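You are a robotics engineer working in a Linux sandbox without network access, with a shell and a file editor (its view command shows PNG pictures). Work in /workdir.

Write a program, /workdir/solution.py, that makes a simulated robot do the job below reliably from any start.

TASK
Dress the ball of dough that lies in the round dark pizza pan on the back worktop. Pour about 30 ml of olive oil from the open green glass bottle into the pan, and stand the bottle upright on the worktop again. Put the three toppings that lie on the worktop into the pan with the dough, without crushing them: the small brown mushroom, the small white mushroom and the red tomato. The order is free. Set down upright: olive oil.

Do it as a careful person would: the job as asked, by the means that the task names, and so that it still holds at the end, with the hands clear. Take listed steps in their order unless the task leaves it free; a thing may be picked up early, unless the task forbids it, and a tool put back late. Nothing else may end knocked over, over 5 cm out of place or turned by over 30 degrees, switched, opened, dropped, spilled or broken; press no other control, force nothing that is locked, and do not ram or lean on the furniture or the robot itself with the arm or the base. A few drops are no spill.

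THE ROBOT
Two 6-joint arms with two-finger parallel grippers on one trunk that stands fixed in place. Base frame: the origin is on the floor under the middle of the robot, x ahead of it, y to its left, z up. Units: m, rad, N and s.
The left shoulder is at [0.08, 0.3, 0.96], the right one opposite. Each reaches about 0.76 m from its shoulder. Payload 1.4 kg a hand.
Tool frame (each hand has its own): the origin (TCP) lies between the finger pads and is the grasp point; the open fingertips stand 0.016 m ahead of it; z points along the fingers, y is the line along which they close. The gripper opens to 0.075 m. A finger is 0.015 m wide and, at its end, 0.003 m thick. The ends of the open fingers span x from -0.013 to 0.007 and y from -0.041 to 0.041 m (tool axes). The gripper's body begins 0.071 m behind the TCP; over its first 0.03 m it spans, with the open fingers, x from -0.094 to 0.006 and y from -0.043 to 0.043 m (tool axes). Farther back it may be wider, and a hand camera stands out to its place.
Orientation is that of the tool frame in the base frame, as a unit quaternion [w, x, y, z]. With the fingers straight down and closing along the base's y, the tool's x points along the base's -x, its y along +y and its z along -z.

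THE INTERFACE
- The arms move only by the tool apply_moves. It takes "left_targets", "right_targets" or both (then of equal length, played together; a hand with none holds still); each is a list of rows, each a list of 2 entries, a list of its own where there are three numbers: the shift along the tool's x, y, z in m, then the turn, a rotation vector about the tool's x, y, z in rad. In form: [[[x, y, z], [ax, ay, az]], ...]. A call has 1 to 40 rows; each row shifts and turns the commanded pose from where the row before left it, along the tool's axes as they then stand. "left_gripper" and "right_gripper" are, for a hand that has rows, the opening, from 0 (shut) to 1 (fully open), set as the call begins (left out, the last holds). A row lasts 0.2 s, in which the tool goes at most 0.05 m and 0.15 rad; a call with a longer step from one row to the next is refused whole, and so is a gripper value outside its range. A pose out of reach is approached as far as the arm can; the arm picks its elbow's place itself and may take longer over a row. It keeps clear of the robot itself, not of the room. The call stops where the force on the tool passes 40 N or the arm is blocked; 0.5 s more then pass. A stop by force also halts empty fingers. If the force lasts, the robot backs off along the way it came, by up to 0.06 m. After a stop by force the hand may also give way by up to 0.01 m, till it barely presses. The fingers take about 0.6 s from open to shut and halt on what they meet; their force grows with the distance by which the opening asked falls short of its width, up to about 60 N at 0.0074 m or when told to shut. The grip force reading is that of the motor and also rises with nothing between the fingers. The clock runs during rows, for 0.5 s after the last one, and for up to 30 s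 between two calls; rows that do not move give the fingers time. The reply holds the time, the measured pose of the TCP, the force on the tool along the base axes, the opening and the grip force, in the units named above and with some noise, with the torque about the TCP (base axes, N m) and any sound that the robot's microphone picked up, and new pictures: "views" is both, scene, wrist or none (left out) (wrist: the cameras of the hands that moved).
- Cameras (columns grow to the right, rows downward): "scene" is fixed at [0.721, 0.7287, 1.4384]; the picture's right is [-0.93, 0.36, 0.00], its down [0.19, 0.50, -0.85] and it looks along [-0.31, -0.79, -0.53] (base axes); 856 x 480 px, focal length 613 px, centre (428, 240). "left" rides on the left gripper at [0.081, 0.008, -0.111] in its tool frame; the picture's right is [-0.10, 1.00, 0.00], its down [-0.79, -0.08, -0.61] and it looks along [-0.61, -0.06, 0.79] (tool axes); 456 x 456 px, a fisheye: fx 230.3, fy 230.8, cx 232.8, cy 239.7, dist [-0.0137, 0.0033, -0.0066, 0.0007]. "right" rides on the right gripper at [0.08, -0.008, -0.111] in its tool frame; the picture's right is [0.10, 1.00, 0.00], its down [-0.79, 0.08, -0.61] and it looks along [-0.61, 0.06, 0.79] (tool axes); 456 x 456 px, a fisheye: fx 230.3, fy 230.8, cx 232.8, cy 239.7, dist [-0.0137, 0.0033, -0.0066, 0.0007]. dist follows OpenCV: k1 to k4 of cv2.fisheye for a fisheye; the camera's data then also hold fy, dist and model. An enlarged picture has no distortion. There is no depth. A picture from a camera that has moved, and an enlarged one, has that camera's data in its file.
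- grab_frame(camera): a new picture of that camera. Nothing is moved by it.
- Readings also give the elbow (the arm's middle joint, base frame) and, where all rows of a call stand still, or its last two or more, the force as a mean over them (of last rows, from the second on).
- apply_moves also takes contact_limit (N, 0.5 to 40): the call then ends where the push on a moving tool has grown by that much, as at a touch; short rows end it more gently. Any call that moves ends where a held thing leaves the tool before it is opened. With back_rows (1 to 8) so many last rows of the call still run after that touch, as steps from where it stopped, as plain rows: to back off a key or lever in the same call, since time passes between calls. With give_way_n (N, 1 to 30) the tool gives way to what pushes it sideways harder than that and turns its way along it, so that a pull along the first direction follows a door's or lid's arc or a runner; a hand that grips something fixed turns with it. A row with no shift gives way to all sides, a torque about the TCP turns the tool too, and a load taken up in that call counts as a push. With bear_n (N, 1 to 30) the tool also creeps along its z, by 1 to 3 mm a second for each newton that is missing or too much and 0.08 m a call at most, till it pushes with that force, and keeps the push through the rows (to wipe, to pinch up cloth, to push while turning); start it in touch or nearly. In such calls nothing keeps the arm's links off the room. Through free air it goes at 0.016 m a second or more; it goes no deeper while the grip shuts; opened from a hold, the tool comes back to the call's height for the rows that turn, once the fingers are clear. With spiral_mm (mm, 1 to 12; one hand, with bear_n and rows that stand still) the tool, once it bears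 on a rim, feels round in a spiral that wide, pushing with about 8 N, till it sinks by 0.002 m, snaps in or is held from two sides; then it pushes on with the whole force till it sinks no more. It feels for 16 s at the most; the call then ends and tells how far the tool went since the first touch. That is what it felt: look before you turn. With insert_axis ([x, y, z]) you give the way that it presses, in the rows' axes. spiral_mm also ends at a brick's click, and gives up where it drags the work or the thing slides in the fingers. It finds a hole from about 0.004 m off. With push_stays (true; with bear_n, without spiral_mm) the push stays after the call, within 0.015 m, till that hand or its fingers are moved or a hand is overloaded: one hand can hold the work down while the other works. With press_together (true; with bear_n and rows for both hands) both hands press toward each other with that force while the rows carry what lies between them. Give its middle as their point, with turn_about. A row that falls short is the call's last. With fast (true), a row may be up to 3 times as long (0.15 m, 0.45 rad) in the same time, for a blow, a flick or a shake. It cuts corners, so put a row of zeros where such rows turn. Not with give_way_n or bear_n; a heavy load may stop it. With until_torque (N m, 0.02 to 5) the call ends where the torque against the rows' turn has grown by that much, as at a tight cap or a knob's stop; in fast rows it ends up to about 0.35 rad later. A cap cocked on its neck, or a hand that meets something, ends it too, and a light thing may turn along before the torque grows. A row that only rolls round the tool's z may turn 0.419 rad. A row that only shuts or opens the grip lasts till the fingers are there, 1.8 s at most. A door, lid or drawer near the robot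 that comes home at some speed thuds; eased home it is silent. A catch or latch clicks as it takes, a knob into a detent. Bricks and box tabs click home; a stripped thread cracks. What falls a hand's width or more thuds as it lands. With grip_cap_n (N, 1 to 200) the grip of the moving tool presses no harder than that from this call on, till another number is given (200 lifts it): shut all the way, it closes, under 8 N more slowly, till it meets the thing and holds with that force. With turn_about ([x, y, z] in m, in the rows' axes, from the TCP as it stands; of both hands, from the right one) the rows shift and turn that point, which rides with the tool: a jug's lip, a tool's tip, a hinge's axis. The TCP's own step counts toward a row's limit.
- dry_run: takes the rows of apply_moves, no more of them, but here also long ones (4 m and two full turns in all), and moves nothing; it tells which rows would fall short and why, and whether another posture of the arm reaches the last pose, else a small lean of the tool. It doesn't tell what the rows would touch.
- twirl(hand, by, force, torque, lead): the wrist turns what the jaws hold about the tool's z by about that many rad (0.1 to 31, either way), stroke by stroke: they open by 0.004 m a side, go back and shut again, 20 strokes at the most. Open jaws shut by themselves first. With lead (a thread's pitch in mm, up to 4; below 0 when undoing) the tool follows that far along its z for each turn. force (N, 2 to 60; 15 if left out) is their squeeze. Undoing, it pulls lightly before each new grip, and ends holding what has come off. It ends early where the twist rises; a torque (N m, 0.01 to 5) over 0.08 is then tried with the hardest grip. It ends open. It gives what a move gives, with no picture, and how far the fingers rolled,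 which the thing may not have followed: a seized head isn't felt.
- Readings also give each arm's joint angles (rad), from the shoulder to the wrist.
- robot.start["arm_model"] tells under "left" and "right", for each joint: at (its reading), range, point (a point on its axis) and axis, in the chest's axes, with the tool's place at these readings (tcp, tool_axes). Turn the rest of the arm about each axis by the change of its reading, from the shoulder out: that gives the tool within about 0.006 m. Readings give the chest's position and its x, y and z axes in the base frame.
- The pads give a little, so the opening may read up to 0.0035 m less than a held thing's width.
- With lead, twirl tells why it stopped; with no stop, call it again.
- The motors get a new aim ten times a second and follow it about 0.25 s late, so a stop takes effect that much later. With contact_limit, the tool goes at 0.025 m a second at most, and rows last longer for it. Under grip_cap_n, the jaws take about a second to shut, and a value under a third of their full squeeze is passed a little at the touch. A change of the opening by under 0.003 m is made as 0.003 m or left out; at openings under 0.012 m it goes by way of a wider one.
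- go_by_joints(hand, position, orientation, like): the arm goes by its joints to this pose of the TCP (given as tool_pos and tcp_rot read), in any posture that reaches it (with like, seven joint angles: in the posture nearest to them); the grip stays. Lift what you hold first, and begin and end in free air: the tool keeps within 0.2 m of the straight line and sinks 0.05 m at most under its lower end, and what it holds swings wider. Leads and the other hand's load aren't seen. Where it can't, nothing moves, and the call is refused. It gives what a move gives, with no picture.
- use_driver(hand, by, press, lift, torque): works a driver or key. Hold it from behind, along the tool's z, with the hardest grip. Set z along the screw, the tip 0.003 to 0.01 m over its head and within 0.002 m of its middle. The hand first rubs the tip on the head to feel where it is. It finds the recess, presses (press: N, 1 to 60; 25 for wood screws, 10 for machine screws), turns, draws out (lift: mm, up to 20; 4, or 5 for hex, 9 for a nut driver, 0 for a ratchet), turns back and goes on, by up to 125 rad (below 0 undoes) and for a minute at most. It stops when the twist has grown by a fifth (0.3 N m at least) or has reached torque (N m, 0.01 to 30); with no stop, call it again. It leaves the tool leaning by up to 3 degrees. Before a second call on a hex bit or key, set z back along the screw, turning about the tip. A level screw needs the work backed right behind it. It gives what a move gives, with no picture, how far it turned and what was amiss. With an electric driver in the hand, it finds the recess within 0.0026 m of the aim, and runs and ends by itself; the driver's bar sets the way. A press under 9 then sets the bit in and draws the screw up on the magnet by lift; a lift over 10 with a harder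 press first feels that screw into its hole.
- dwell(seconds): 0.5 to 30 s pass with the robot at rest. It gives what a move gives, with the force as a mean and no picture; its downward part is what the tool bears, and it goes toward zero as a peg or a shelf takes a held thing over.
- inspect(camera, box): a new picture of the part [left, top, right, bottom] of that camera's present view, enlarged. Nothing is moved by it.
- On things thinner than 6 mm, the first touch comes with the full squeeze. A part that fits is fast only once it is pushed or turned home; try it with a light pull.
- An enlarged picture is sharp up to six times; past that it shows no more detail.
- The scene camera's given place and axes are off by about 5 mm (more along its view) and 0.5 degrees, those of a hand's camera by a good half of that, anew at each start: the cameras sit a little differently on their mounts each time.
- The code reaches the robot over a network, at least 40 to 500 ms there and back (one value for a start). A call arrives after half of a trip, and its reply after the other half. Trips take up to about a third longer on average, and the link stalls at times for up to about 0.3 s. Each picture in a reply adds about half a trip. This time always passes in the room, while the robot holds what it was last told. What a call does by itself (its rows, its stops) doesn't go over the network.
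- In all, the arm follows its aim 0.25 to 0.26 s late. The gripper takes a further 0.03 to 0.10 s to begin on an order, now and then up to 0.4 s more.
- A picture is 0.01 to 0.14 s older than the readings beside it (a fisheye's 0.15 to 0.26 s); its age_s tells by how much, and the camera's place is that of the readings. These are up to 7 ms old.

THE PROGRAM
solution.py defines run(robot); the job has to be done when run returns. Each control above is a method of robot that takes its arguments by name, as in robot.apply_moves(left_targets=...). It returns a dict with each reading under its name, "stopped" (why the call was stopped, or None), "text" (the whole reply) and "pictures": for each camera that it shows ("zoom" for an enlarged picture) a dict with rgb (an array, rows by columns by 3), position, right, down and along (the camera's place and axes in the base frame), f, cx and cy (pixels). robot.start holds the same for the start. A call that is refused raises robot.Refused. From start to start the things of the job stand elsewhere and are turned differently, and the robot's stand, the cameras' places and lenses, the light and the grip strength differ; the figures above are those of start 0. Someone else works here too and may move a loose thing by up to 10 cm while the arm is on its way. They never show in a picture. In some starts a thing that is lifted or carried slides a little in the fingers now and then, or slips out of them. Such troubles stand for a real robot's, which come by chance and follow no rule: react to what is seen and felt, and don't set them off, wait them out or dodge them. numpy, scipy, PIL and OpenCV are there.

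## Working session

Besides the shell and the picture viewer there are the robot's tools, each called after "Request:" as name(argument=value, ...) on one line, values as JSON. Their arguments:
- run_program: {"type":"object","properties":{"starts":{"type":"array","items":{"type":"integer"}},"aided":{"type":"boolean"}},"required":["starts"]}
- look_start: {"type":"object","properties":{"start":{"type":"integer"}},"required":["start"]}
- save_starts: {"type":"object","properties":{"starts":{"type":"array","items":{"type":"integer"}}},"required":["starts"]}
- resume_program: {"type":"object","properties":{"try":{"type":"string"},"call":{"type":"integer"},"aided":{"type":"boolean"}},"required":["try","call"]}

Start 0 reads:
time_s: 0.0
left_tool_pos: [0.3962, 0.3036, 0.8856]
left_tcp_rot: [-0.002, -0.002, 1.0, 0.004]
left_wrist_force: [-0.1, 0.6, -0.3]
left_torque: [0.03, 0.0, 0.02]
left_width: 0.075
left_gripper_force: 0.1
left_joint angles: [-0.005, 0.466, 0.0, 1.628, 1.051, 1.58, -0.003]
left_elbow: [0.198, 0.3009, 1.196]
right_tool_pos: [0.398, -0.3003, 0.8848]
right_tcp_rot: [0.002, -0.004, 1.0, -0.003]
right_wrist_force: [0.3, 0.1, 0.8]
right_torque: [0.01, 0.02, 0.0]
right_width: 0.075
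right_gripper_force: 0.1
right_joint angles: [0.003, 0.468, 0.0, 1.627, 1.042, 1.578, -0.005]
right_elbow: [0.1989, -0.3002, 1.1959]
chest position: [0.0001, -0.0002, 0.9599]
chest axes: [[1.0, 0.0, 0.0], [0.0, 1.0, 0.0], [0.0, 0.0, 1.0]]
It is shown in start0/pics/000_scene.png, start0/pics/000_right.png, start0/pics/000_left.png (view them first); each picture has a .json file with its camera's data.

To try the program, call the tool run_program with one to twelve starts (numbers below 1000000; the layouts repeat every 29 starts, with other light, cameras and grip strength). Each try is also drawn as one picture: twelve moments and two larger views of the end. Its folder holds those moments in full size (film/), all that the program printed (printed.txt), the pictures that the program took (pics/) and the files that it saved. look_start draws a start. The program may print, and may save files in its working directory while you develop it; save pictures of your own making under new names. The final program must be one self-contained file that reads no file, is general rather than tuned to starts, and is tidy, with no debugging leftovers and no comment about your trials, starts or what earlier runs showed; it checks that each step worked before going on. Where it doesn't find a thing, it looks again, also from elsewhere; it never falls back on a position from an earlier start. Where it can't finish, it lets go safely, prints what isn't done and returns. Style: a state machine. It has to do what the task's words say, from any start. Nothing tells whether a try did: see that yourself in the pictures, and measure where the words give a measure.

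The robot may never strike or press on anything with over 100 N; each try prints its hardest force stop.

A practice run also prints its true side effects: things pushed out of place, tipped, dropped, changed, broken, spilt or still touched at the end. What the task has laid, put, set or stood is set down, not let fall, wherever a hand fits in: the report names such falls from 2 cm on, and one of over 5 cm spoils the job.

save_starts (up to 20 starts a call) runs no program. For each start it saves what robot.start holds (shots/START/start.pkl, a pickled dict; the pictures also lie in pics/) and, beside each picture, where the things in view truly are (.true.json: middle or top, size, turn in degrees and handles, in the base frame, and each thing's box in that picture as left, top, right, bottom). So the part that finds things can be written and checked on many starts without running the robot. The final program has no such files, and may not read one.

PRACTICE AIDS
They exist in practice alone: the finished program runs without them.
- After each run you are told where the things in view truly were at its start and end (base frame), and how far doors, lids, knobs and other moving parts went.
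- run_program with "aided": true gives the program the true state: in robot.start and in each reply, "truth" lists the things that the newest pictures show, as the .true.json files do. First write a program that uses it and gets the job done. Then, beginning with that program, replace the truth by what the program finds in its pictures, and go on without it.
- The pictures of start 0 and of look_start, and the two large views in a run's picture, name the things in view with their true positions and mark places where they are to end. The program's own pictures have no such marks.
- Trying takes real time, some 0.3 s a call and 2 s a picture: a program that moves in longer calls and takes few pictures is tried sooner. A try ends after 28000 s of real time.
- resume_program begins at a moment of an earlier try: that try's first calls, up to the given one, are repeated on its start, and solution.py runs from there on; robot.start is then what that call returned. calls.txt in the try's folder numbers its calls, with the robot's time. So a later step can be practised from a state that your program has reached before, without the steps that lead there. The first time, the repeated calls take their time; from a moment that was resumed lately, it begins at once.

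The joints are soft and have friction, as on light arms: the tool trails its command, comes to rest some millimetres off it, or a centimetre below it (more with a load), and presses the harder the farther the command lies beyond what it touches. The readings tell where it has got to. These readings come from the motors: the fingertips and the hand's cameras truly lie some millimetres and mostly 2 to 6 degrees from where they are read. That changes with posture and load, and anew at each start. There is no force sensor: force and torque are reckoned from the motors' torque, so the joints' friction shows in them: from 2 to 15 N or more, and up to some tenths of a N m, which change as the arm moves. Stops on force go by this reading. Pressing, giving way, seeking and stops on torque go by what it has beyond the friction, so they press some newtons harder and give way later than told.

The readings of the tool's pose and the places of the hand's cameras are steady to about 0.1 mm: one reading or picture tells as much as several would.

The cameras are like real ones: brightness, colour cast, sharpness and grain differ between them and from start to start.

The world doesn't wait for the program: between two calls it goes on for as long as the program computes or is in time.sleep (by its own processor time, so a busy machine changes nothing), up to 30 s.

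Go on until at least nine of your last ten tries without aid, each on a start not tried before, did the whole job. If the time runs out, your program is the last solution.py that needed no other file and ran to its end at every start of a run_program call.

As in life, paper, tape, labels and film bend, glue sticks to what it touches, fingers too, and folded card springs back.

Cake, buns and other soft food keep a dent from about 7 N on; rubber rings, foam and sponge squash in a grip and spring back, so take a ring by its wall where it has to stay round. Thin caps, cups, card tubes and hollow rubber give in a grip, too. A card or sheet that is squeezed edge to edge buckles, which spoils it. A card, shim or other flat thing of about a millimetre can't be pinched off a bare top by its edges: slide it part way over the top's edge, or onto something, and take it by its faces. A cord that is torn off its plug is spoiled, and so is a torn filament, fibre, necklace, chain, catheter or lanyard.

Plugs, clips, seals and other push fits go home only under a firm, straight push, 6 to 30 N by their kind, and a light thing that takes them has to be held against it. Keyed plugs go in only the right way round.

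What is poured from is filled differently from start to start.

```bash
cd /workdir && ls -laR . | head -50 && cat start0/pics/*.json && python3 -V && nproc && free -g
```

```text
.:
total 16
drwxr-xr-x  4 agent agent 4096 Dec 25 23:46 .
drwxr-xr-x 22 root  root  4096 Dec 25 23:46 ..
drwxr-xr-x  2 agent agent 4096 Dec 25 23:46 pics
drwxr-xr-x  3 agent agent 4096 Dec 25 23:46 start0

./pics:
total 8
drwxr-xr-x 2 agent agent 4096 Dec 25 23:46 .
drwxr-xr-x 4 agent agent 4096 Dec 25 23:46 ..

./start0:
total 12
drwxr-xr-x 3 agent agent 4096 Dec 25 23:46 .
drwxr-xr-x 4 agent agent 4096 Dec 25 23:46 ..
drwxr-xr-x 2 agent agent 4096 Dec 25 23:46 pics

./start0/pics:
total 1108
drwxr-xr-x 2 agent agent   4096 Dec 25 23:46 .
drwxr-xr-x 3 agent agent   4096 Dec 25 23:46 ..
-rw-r--r-- 1 agent agent    275 Jan  1  1970 000_left.json
-rw-r--r-- 1 agent agent 307534 Jan  1  1970 000_left.png
-rw-r--r-- 1 agent agent    274 Jan  1  1970 000_right.json
-rw-r--r-- 1 agent agent 268438 Jan  1  1970 000_right.png
-rw-r--r-- 1 agent agent    197 Jan  1  1970 000_scene.json
-rw-r--r-- 1 agent agent 529097 Jan  1  1970 000_scene.png
{"position": [0.3156, 0.3105, 0.9964], "right": [0.0936, 0.9956, 0.0076], "down": [0.7899, -0.0789, 0.6082], "along": [0.6062, -0.051, -0.7937], "f": 230.3, "cx": 232.8, "cy": 239.7, "fy": 230.8, "dist": [-0.0137, 0.0033, -0.0066, 0.0007], "model": "fisheye", "age_s": 0.163}{"position": [0.318, -0.3065, 0.996], "right": [-0.1064, 0.9943, -0.0083], "down": [0.7845, 0.0891, 0.6138], "along": [0.611, 0.0588, -0.7894], "f": 230.3, "cx": 232.8, "cy": 239.7, "fy": 230.8, "dist": [-0.0137, 0.0033, -0.0066, 0.0007], "model": "fisheye", "age_s": 0.234}{"position": [0.721, 0.7287, 1.4384], "right": [-0.9322, 0.3621, 0.0], "down": [0.1925, 0.4956, -0.8469], "along": [-0.3067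, -0.7895, -0.5317], "f": 612.6, "cx": 428.0, "cy": 240.0, "age_s": 0.099}Python 3.13.15
2
               total        used        free      shared  buff/cache   available
Mem:               3           0           3           0           0           3
Swap:              0           0           0
```

View /workdir/start0/pics/000_scene.png

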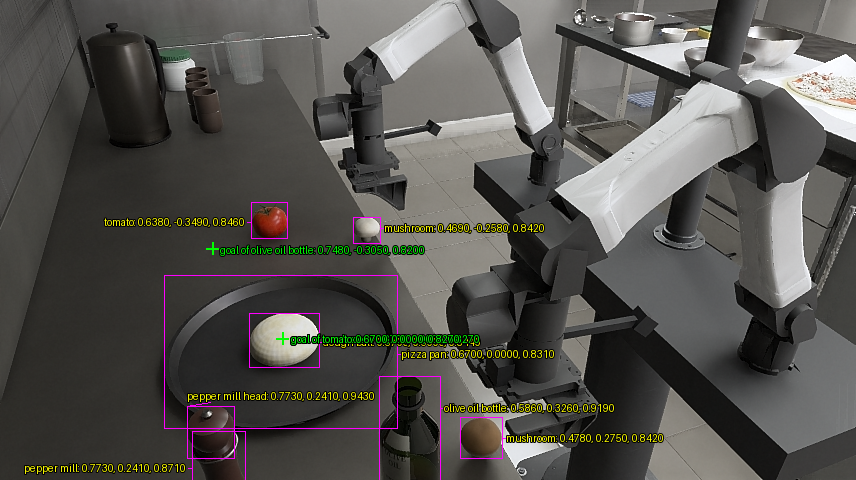

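View /workdir/start0/pics/000_right.png

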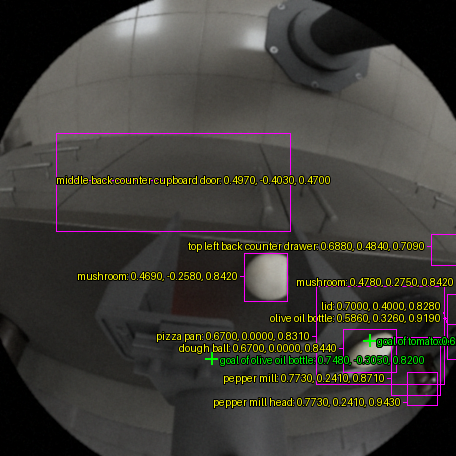

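View /workdir/start0/pics/000_left.png

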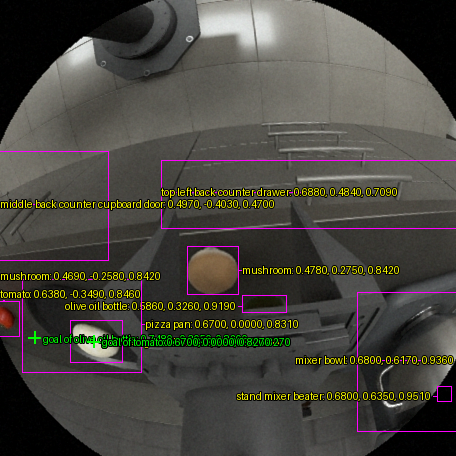

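Request:
save_starts(starts=[0,1,2,3,4,5,6,7,8,9,10,11,12,13,14,15,16,17,18,19])

```text
shots/0: start.pkl, pics/000_scene.true.json, pics/000_right.true.json, pics/000_left.true.json
shots/1: start.pkl, pics/000_scene.true.json, pics/000_right.true.json, pics/000_left.true.json
shots/2: start.pkl, pics/000_scene.true.json, pics/000_right.true.json, pics/000_left.true.json
shots/3: start.pkl, pics/000_scene.true.json, pics/000_right.true.json, pics/000_left.true.json
shots/4: start.pkl, pics/000_scene.true.json, pics/000_right.true.json, pics/000_left.true.json
shots/5: start.pkl, pics/000_scene.true.json, pics/000_right.true.json, pics/000_left.true.json
shots/6: start.pkl, pics/000_scene.true.json, pics/000_right.true.json, pics/000_left.true.json
shots/7: start.pkl, pics/000_scene.true.json, pics/000_right.true.json, pics/000_left.true.json
shots/8: start.pkl, pics/000_scene.true.json, pics/000_right.true.json, pics/000_left.true.json
shots/9: start.pkl, pics/000_scene.true.json, pics/000_right.true.json, pics/000_left.true.json
shots/10: start.pkl, pics/000_scene.true.json, pics/000_right.true.json, pics/000_left.true.json
shots/11: start.pkl, pics/000_scene.true.json, pics/000_right.true.json, pics/000_left.true.json
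shots/12: start.pkl, pics/000_scene.true.json, pics/000_right.true.json, pics/000_left.true.json
shots/13: start.pkl, pics/000_scene.true.json, pics/000_right.true.json, pics/000_left.true.json
shots/14: start.pkl, pics/000_scene.true.json, pics/000_right.true.json, pics/000_left.true.json
shots/15: start.pkl, pics/000_scene.true.json, pics/000_right.true.json, pics/000_left.true.json
shots/16: start.pkl, pics/000_scene.true.json, pics/000_right.true.json, pics/000_left.true.json
shots/17: start.pkl, pics/000_scene.true.json, pics/000_right.true.json, pics/000_left.true.json
shots/18: start.pkl, pics/000_scene.true.json, pics/000_right.true.json, pics/000_left.true.json
shots/19: start.pkl, pics/000_scene.true.json, pics/000_right.true.json, pics/000_left.true.json
```

```bash
cd /workdir && ls -la shots/0 shots/0/pics && cat shots/0/pics/*.true.json && python3 -c "
import pickle
d=pickle.load(open('shots/0/start.pkl','rb'))
for k,v in d.items():
    if k=='pictures':
        for c,p in v.items(): print(c,{a:(b if a!='rgb' else b.shape) for a,b in p.items()})
    else: print(k,repr(v))
"; pip list 2>/dev/null
```

```text
shots/0:
total 2440
drwxr-xr-x  3 agent agent    4096 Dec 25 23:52 .
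drwxr-xr-x 22 agent agent    4096 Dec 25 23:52 ..
drwxr-xr-x  2 agent agent    4096 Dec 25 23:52 pics
-rw-r--r--  1 agent agent 2485133 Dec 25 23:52 start.pkl

shots/0/pics:
total 1104
drwxr-xr-x 2 agent agent   4096 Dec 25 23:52 .
drwxr-xr-x 3 agent agent   4096 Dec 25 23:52 ..
-rw-r--r-- 1 agent agent    275 Jan  1  1970 000_left.json
-rw-r--r-- 1 agent agent 309824 Jan  1  1970 000_left.png
-rw-r--r-- 1 agent agent   2518 Jan  1  1970 000_left.true.json
-rw-r--r-- 1 agent agent    274 Jan  1  1970 000_right.json
-rw-r--r-- 1 agent agent 260497 Jan  1  1970 000_right.png
-rw-r--r-- 1 agent agent   2520 Jan  1  1970 000_right.true.json
-rw-r--r-- 1 agent agent    197 Jan  1  1970 000_scene.json
-rw-r--r-- 1 agent agent 523389 Jan  1  1970 000_scene.png
-rw-r--r-- 1 agent agent   2463 Jan  1  1970 000_scene.true.json
{"time_s": 0.0, "things": [{"name": "olive oil bottle", "centre": [0.586, 0.326, 0.919], "size": [0.062, 0.062, 0.198], "yaw": 132.0, "tilt": 0, "foot_top_z": [0.82, 1.018], "box": [242, 295, 286, 312]}, {"name": "pizza pan", "centre": [0.67, 0.0, 0.831], "size": [0.334, 0.326, 0.022], "yaw": -90.0, "tilt": 0, "foot_top_z": [0.82, 0.842], "box": [22, 279, 141, 372]}, {"name": "back counter worktop", "top": [0.748, -0.305, 0.82], "size": [2.362, 0.576], "yaw": -90.0}, {"name": "mushroom", "centre": [0.478, 0.275, 0.842], "size": [0.05, 0.05, 0.044], "yaw": -149.0, "tilt": 0, "foot_top_z": [0.82, 0.864], "box": [187, 246, 238, 294]}, {"name": "mushroom", "centre": [0.469, -0.258, 0.842], "size": [0.05, 0.05, 0.044], "yaw": 11.0, "tilt": 0, "foot_top_z": [0.82, 0.864], "box": [-21, 264, -13, 287]}, {"name": "tomato", "centre": [0.638, -0.349, 0.846], "size": [0.066, 0.066, 0.051], "yaw": 178.0, "tilt": 0, "foot_top_z": [0.82, 0.871], "box": [-10, 301, 19, 336]},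 {"name": "lid", "centre": [0.7, 0.4, 0.828], "size": [0.032, 0.032, 0.016], "yaw": -90.0, "tilt": 0, "foot_top_z": [0.82, 0.836]}, {"name": "pepper mill", "centre": [0.773, 0.241, 0.871], "size": [0.047, 0.047, 0.103], "yaw": -90.0, "tilt": 0, "foot_top_z": [0.82, 0.923]}, {"name": "top left back counter drawer", "centre": [0.688, 0.484, 0.709], "handles": [[0.45, 0.484, 0.724]], "moves": "slides", "axis": [-1.0, 0.0, 0.0], "now": 0.0, "shut_open": [0.0, 0.455], "box": [161, 160, 466, 228]}, {"name": "pepper mill head", "centre": [0.773, 0.241, 0.943], "moves": "turns", "axis": [0.0, 0.0, -1.0], "pivot": [0.773, 0.241, 0.819], "now": 0.0, "shut_open": [0.0, 360.0]}, {"name": "dough ball", "centre": [0.67, 0.0, 0.844], "corners": [[0.711, -0.029, 0.838], [0.7, 0.041, 0.838], [0.629, 0.029, 0.838], [0.641, -0.041, 0.838]], "top_z": 0.869, "box": [70, 320, 122, 362]}, {"name": "mixer bowl", "centre": [0.68, 0.617, 0.936], "size": [0.237, 0.2, 0.15], "yaw": -90.0, "tilt": 0, "foot_top_z": [0.86, 1.011], "handles": [[0.68, 0.505, 0.96]], "box": [357, 292, 484, 431]}, {"name": "middle back counter cupboard door", "centre": [0.497, -0.403, 0.47], "handles": [[0.45, -0.253, 0.666]], "moves": "turns", "axis": [0.0, 0.0, 1.0], "pivot": [0.488, -0.599, 0.469], "now": 0.0, "shut_open": [0.0, 94.0], "box": [-22, 151, 108, 260]}, {"name": "stand mixer beater", "centre": [0.68, 0.635, 0.951], "moves": "turns", "axis": [0.0, 0.0, 1.0], "pivot": [0.68, 0.635, 1.008], "now": 0.0, "shut_open": [0.0, 180.0], "box": [437, 386, 451, 401]}]}{"time_s": 0.0, "things": [{"name": "olive oil bottle", "centre": [0.586, 0.326, 0.919], "size": [0.062, 0.062, 0.198], "yaw": 132.0, "tilt": 0, "foot_top_z": [0.82, 1.018], "box": [447, 294, 484, 359]}, {"name": "pizza pan", "centre": [0.67, 0.0, 0.831],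 "size": [0.334, 0.326, 0.022], "yaw": -90.0, "tilt": 0, "foot_top_z": [0.82, 0.842], "box": [316, 286, 444, 384]}, {"name": "back counter worktop", "top": [0.748, -0.305, 0.82], "size": [2.362, 0.576], "yaw": -90.0}, {"name": "mushroom", "centre": [0.478, 0.275, 0.842], "size": [0.05, 0.05, 0.044], "yaw": -149.0, "tilt": 0, "foot_top_z": [0.82, 0.864], "box": [478, 271, 486, 295]}, {"name": "mushroom", "centre": [0.469, -0.258, 0.842], "size": [0.05, 0.05, 0.044], "yaw": 11.0, "tilt": 0, "foot_top_z": [0.82, 0.864], "box": [244, 253, 287, 301]}, {"name": "tomato", "centre": [0.638, -0.349, 0.846], "size": [0.066, 0.066, 0.051], "yaw": 178.0, "tilt": 0, "foot_top_z": [0.82, 0.871]}, {"name": "lid", "centre": [0.7, 0.4, 0.828], "size": [0.032, 0.032, 0.016], "yaw": -90.0, "tilt": 0, "foot_top_z": [0.82, 0.836], "box": [447, 324, 460, 338]}, {"name": "pepper mill", "centre": [0.773, 0.241, 0.871], "size": [0.047, 0.047, 0.103], "yaw": -90.0, "tilt": 0, "foot_top_z": [0.82, 0.923], "box": [391, 337, 440, 395]}, {"name": "top left back counter drawer", "centre": [0.688, 0.484, 0.709], "handles": [[0.45, 0.484, 0.724]], "moves": "slides", "axis": [-1.0, 0.0, 0.0], "now": 0.0, "shut_open": [0.0, 0.455], "box": [431, 234, 488, 265]}, {"name": "pepper mill head", "centre": [0.773, 0.241, 0.943], "moves": "turns", "axis": [0.0, 0.0, -1.0], "pivot": [0.773, 0.241, 0.819], "now": 0.0, "shut_open": [0.0, 360.0], "box": [407, 372, 437, 405]}, {"name": "dough ball", "centre": [0.67, 0.0, 0.844], "corners": [[0.711, -0.029, 0.838], [0.7, 0.041, 0.838], [0.629, 0.029, 0.838], [0.641, -0.041, 0.838]], "top_z": 0.869, "box": [343, 329, 396, 372]}, {"name": "mixer bowl", "centre": [0.68, 0.617, 0.936], "size": [0.237, 0.2, 0.15], "yaw": -90.0, "tilt": 0, "foot_top_z": [0.86, 1.011], "handles":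 [[0.68, 0.505, 0.96]]}, {"name": "middle back counter cupboard door", "centre": [0.497, -0.403, 0.47], "handles": [[0.45, -0.253, 0.666]], "moves": "turns", "axis": [0.0, 0.0, 1.0], "pivot": [0.488, -0.599, 0.469], "now": 0.0, "shut_open": [0.0, 94.0], "box": [56, 133, 290, 231]}, {"name": "stand mixer beater", "centre": [0.68, 0.635, 0.951], "moves": "turns", "axis": [0.0, 0.0, 1.0], "pivot": [0.68, 0.635, 1.008], "now": 0.0, "shut_open": [0.0, 180.0]}]}{"time_s": 0.0, "things": [{"name": "olive oil bottle", "centre": [0.586, 0.326, 0.919], "size": [0.062, 0.062, 0.198], "yaw": 132.0, "tilt": 0, "foot_top_z": [0.82, 1.018], "box": [379, 376, 440, 480]}, {"name": "pizza pan", "centre": [0.67, 0.0, 0.831], "size": [0.334, 0.326, 0.022], "yaw": -90.0, "tilt": 0, "foot_top_z": [0.82, 0.842], "box": [164, 275, 397, 428]}, {"name": "back counter worktop", "top": [0.748, -0.305, 0.82], "size": [2.362, 0.576], "yaw": -90.0}, {"name": "mushroom", "centre": [0.478, 0.275, 0.842], "size": [0.05, 0.05, 0.044], "yaw": -149.0, "tilt": 0, "foot_top_z": [0.82, 0.864], "box": [460, 417, 502, 458]}, {"name": "mushroom", "centre": [0.469, -0.258, 0.842], "size": [0.05, 0.05, 0.044], "yaw": 11.0, "tilt": 0, "foot_top_z": [0.82, 0.864], "box": [353, 217, 380, 243]}, {"name": "tomato", "centre": [0.638, -0.349, 0.846], "size": [0.066, 0.066, 0.051], "yaw": 178.0, "tilt": 0, "foot_top_z": [0.82, 0.871], "box": [251, 202, 287, 238]}, {"name": "lid", "centre": [0.7, 0.4, 0.828], "size": [0.032, 0.032, 0.016], "yaw": -90.0, "tilt": 0, "foot_top_z": [0.82, 0.836]}, {"name": "pepper mill", "centre": [0.773, 0.241, 0.871], "size": [0.047, 0.047, 0.103], "yaw": -90.0, "tilt": 0, "foot_top_z": [0.82, 0.923], "box": [192, 431, 245, 480]}, {"name": "top left back counter drawer", "centre": [0.688, 0.484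, 0.709], "handles": [[0.45, 0.484, 0.724]], "moves": "slides", "axis": [-1.0, 0.0, 0.0], "now": 0.0, "shut_open": [0.0, 0.455]}, {"name": "pepper mill head", "centre": [0.773, 0.241, 0.943], "moves": "turns", "axis": [0.0, 0.0, -1.0], "pivot": [0.773, 0.241, 0.819], "now": 0.0, "shut_open": [0.0, 360.0], "box": [187, 406, 234, 458]}, {"name": "dough ball", "centre": [0.67, 0.0, 0.844], "corners": [[0.711, -0.029, 0.838], [0.7, 0.041, 0.838], [0.629, 0.029, 0.838], [0.641, -0.041, 0.838]], "top_z": 0.869, "box": [249, 313, 319, 367]}, {"name": "mixer bowl", "centre": [0.68, 0.617, 0.936], "size": [0.237, 0.2, 0.15], "yaw": -90.0, "tilt": 0, "foot_top_z": [0.86, 1.011], "handles": [[0.68, 0.505, 0.96]]}, {"name": "middle back counter cupboard door", "centre": [0.497, -0.403, 0.47], "handles": [[0.45, -0.253, 0.666]], "moves": "turns", "axis": [0.0, 0.0, 1.0], "pivot": [0.488, -0.599, 0.469], "now": 0.0, "shut_open": [0.0, 94.0]}, {"name": "stand mixer beater", "centre": [0.68, 0.635, 0.951], "moves": "turns", "axis": [0.0, 0.0, 1.0], "pivot": [0.68, 0.635, 1.008], "now": 0.0, "shut_open": [0.0, 180.0]}]}stopped None
text 'time_s: 0.0\nleft_tool_pos: [0.3962, 0.3036, 0.8856]\nleft_tcp_rot: [-0.002, -0.002, 1.0, 0.004]\nleft_wrist_force: [-0.1, 0.6, -0.3]\nleft_torque: [0.03, 0.0, 0.02]\nleft_width: 0.075\nleft_gripper_force: 0.1\nleft_joint angles: [-0.005, 0.466, 0.0, 1.628, 1.051, 1.58, -0.003]\nleft_elbow: [0.198, 0.3009, 1.196]\nright_tool_pos: [0.398, -0.3003, 0.8848]\nright_tcp_rot: [0.002, -0.004, 1.0, -0.003]\nright_wrist_force: [0.3, 0.1, 0.8]\nright_torque: [0.01, 0.02, 0.0]\nright_width: 0.075\nright_gripper_force: 0.1\nright_joint angles: [0.003, 0.468, 0.0, 1.627, 1.042, 1.578, -0.005]\nright_elbow: [0.1989, -0.3002, 1.1959]\nchest position: [0.0001, -0.0002,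 0.9599]\nchest axes: [[1.0, 0.0, 0.0], [0.0, 1.0, 0.0], [0.0, 0.0, 1.0]]'
time_s 0.0
left_tool_pos [0.3962, 0.3036, 0.8856]
left_tcp_rot [-0.002, -0.002, 1.0, 0.004]
left_wrist_force [-0.1, 0.6, -0.3]
left_torque [0.03, 0.0, 0.02]
left_width 0.075
left_gripper_force 0.1
left_joint angles [-0.005, 0.466, 0.0, 1.628, 1.051, 1.58, -0.003]
left_elbow [0.198, 0.3009, 1.196]
right_tool_pos [0.398, -0.3003, 0.8848]
right_tcp_rot [0.002, -0.004, 1.0, -0.003]
right_wrist_force [0.3, 0.1, 0.8]
right_torque [0.01, 0.02, 0.0]
right_width 0.075
right_gripper_force 0.1
right_joint angles [0.003, 0.468, 0.0, 1.627, 1.042, 1.578, -0.005]
right_elbow [0.1989, -0.3002, 1.1959]
chest position [0.0001, -0.0002, 0.9599]
chest axes [[1.0, 0.0, 0.0], [0.0, 1.0, 0.0], [0.0, 0.0, 1.0]]
scene {'position': array([0.721 , 0.7287, 1.4384]), 'right': array([-0.9322,  0.3621,  0.    ]), 'down': array([ 0.1925,  0.4956, -0.8469]), 'along': array([-0.3067, -0.7895, -0.5317]), 'f': 612.6, 'cx': 428.0, 'cy': 240.0, 'age_s': 0.099, 'rgb': (480, 856, 3)}
right {'position': array([ 0.318 , -0.3065,  0.996 ]), 'right': array([-0.1064,  0.9943, -0.0083]), 'down': array([0.7845, 0.0891, 0.6138]), 'along': array([ 0.611 ,  0.0588, -0.7894]), 'f': 230.3, 'cx': 232.8, 'cy': 239.7, 'fy': 230.8, 'dist': array([-0.0137,  0.0033, -0.0066,  0.0007]), 'model': 'fisheye', 'age_s': 0.234, 'rgb': (456, 456, 3)}
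left {'position': array([0.3156, 0.3105, 0.9964]), 'right': array([0.0936, 0.9956, 0.0076]), 'down': array([ 0.7899, -0.0789,  0.6082]), 'along': array([ 0.6062, -0.051 , -0.7937]), 'f': 230.3, 'cx': 232.8, 'cy': 239.7, 'fy': 230.8, 'dist': array([-0.0137,  0.0033, -0.0066,  0.0007]), 'model': 'fisheye', 'age_s': 0.163, 'rgb': (456, 456, 3)}
arm_model {'left': {'at': [-0.00593, 0.46548, 0.0, 1.62752, 1.05121, 1.57952, -0.00314], 'range': [[-2.58309, 3.01942], [-1.53589, 2.05949], [0.0, 0.0], [0.03491, 3.05433], [-1.53589, 1.53589], [0.03491, 3.10669], [-2.05949, 2.05949]], 'point': [[0.06, 0.3, -0.0409], [0.08, 0.3001, 0.0], [0.08, 0.3001, 0.0], [0.1985, 0.3008, 0.2359], [0.4408, 0.3022, 0.1657], [0.4801, 0.3025, 0.0916], [0.4405, 0.3026, 0.0564]], 'axis': [[0.0, 0.0, -1.0], [-0.0059, 1.0, 0.0], [0.0, 0.0, 0.0], [-0.0059, 1.0, 0.0], [-0.0059, 1.0, 0.0], [1.0, 0.0059, -0.0027], [0.0027, -0.0087, 1.0]], 'slides': [False, False, False, False, False, False, False], 'tcp': [0.3961, 0.3036, -0.0745], 'tool_axes': [[-1.0, -0.0027, 0.0027], [-0.0027, 1.0, 0.0087], [-0.0027, 0.0087, -1.0]]}, 'right': {'at': [0.00314, 0.46722, 0.0, 1.62734, 1.04283, 1.57795, -0.00471], 'range': [[-2.58309, 3.01942], [-1.53589, 2.05949], [0.0, 0.0], [0.03491, 3.05433], [-1.53589, 1.53589], [0.03491, 3.10669], [-2.05949, 2.05949]], 'point': [[0.06, -0.3, -0.0409], [0.08, -0.2999, 0.0], [0.08, -0.2999, 0.0], [0.1989, -0.2995, 0.2357], [0.4411, -0.2988, 0.1651], [0.4809, -0.2987, 0.0913], [0.4415, -0.2991, 0.0558]], 'axis': [[0.0, 0.0, 1.0], [-0.0031, 1.0, 0.0], [0.0, 0.0, 0.0], [-0.0031, 1.0, 0.0], [-0.0031, 1.0, 0.0], [-1.0, -0.0031, -0.0043], [0.0043, -0.0072, -1.0]], 'slides': [False, False, False, False, False, False, False], 'tcp': [0.3981, -0.3004, -0.0753], 'tool_axes': [[-1.0, -0.0077, -0.0042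], [-0.0077, 0.9999, -0.0072], [0.0043, -0.0072, -1.0]]}}
```

Request:
save_starts(starts=[20,21,22,23,24,25,26,27,28,29,30,31,32,33,34,35,36,37,38,39])

```text
shots/20: start.pkl, pics/000_scene.true.json, pics/000_right.true.json, pics/000_left.true.json
shots/21: start.pkl, pics/000_scene.true.json, pics/000_right.true.json, pics/000_left.true.json
shots/22: start.pkl, pics/000_scene.true.json, pics/000_right.true.json, pics/000_left.true.json
shots/23: start.pkl, pics/000_scene.true.json, pics/000_right.true.json, pics/000_left.true.json
shots/24: start.pkl, pics/000_scene.true.json, pics/000_right.true.json, pics/000_left.true.json
shots/25: start.pkl, pics/000_scene.true.json, pics/000_right.true.json, pics/000_left.true.json
shots/26: start.pkl, pics/000_scene.true.json, pics/000_right.true.json, pics/000_left.true.json
shots/27: start.pkl, pics/000_scene.true.json, pics/000_right.true.json, pics/000_left.true.json
shots/28: start.pkl, pics/000_scene.true.json, pics/000_right.true.json, pics/000_left.true.json
shots/29: start.pkl, pics/000_scene.true.json, pics/000_right.true.json, pics/000_left.true.json
shots/30: start.pkl, pics/000_scene.true.json, pics/000_right.true.json, pics/000_left.true.json
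shots/31: start.pkl, pics/000_scene.true.json, pics/000_right.true.json, pics/000_left.true.json
shots/32: start.pkl, pics/000_scene.true.json, pics/000_right.true.json, pics/000_left.true.json
shots/33: start.pkl, pics/000_scene.true.json, pics/000_right.true.json, pics/000_left.true.json
shots/34: start.pkl, pics/000_scene.true.json, pics/000_right.true.json, pics/000_left.true.json
shots/35: start.pkl, pics/000_scene.true.json, pics/000_right.true.json, pics/000_left.true.json
shots/36: start.pkl, pics/000_scene.true.json, pics/000_right.true.json, pics/000_left.true.json
shots/37: start.pkl, pics/000_scene.true.json, pics/000_right.true.json, pics/000_left.true.json
shots/38: start.pkl, pics/000_scene.true.json, pics/000_right.true.json, pics/000_left.true.json
shots/39: start.pkl, pics/000_scene.true.json, pics/000_right.true.json, pics/000_left.true.json
```

```bash
cd /workdir && mkdir -p tools && cat > tools/lay.py <<'E'
import json,pickle,glob,numpy as np,sys
for s in range(40):
    try: d=pickle.load(open(f'shots/{s}/start.pkl','rb'))
    except: continue
    T={}
    for c in ('scene','left','right'):
        for t in json.load(open(f'shots/{s}/pics/000_{c}.true.json'))['things']:
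            k=(t['name'],tuple(t.get('centre',t.get('top'))))
            T.setdefault(k,t)
    print(s,'scene',d['scene']['position'],d['scene']['along'],d['scene']['f'],d['left_tool_pos'],d['right_tool_pos'],d['chest position'])
    print('   ',' | '.join(f"{k[0][:12]} {k[1]} {t.get('yaw','')}" for k,t in T.items() if 'door' not in k[0] and 'drawer' not in k[0] and 'head' not in k[0] and 'beater' not in k[0]))
E
python3 tools/lay.py
```

```text
Traceback (most recent call last):
  File "/workdir/tools/lay.py", line 10, in <module>
    print(s,'scene',d['scene']['position'],d['scene']['along'],d['scene']['f'],d['left_tool_pos'],d['right_tool_pos'],d['chest position'])
                    ~^^^^^^^^^
KeyError: 'scene'
```

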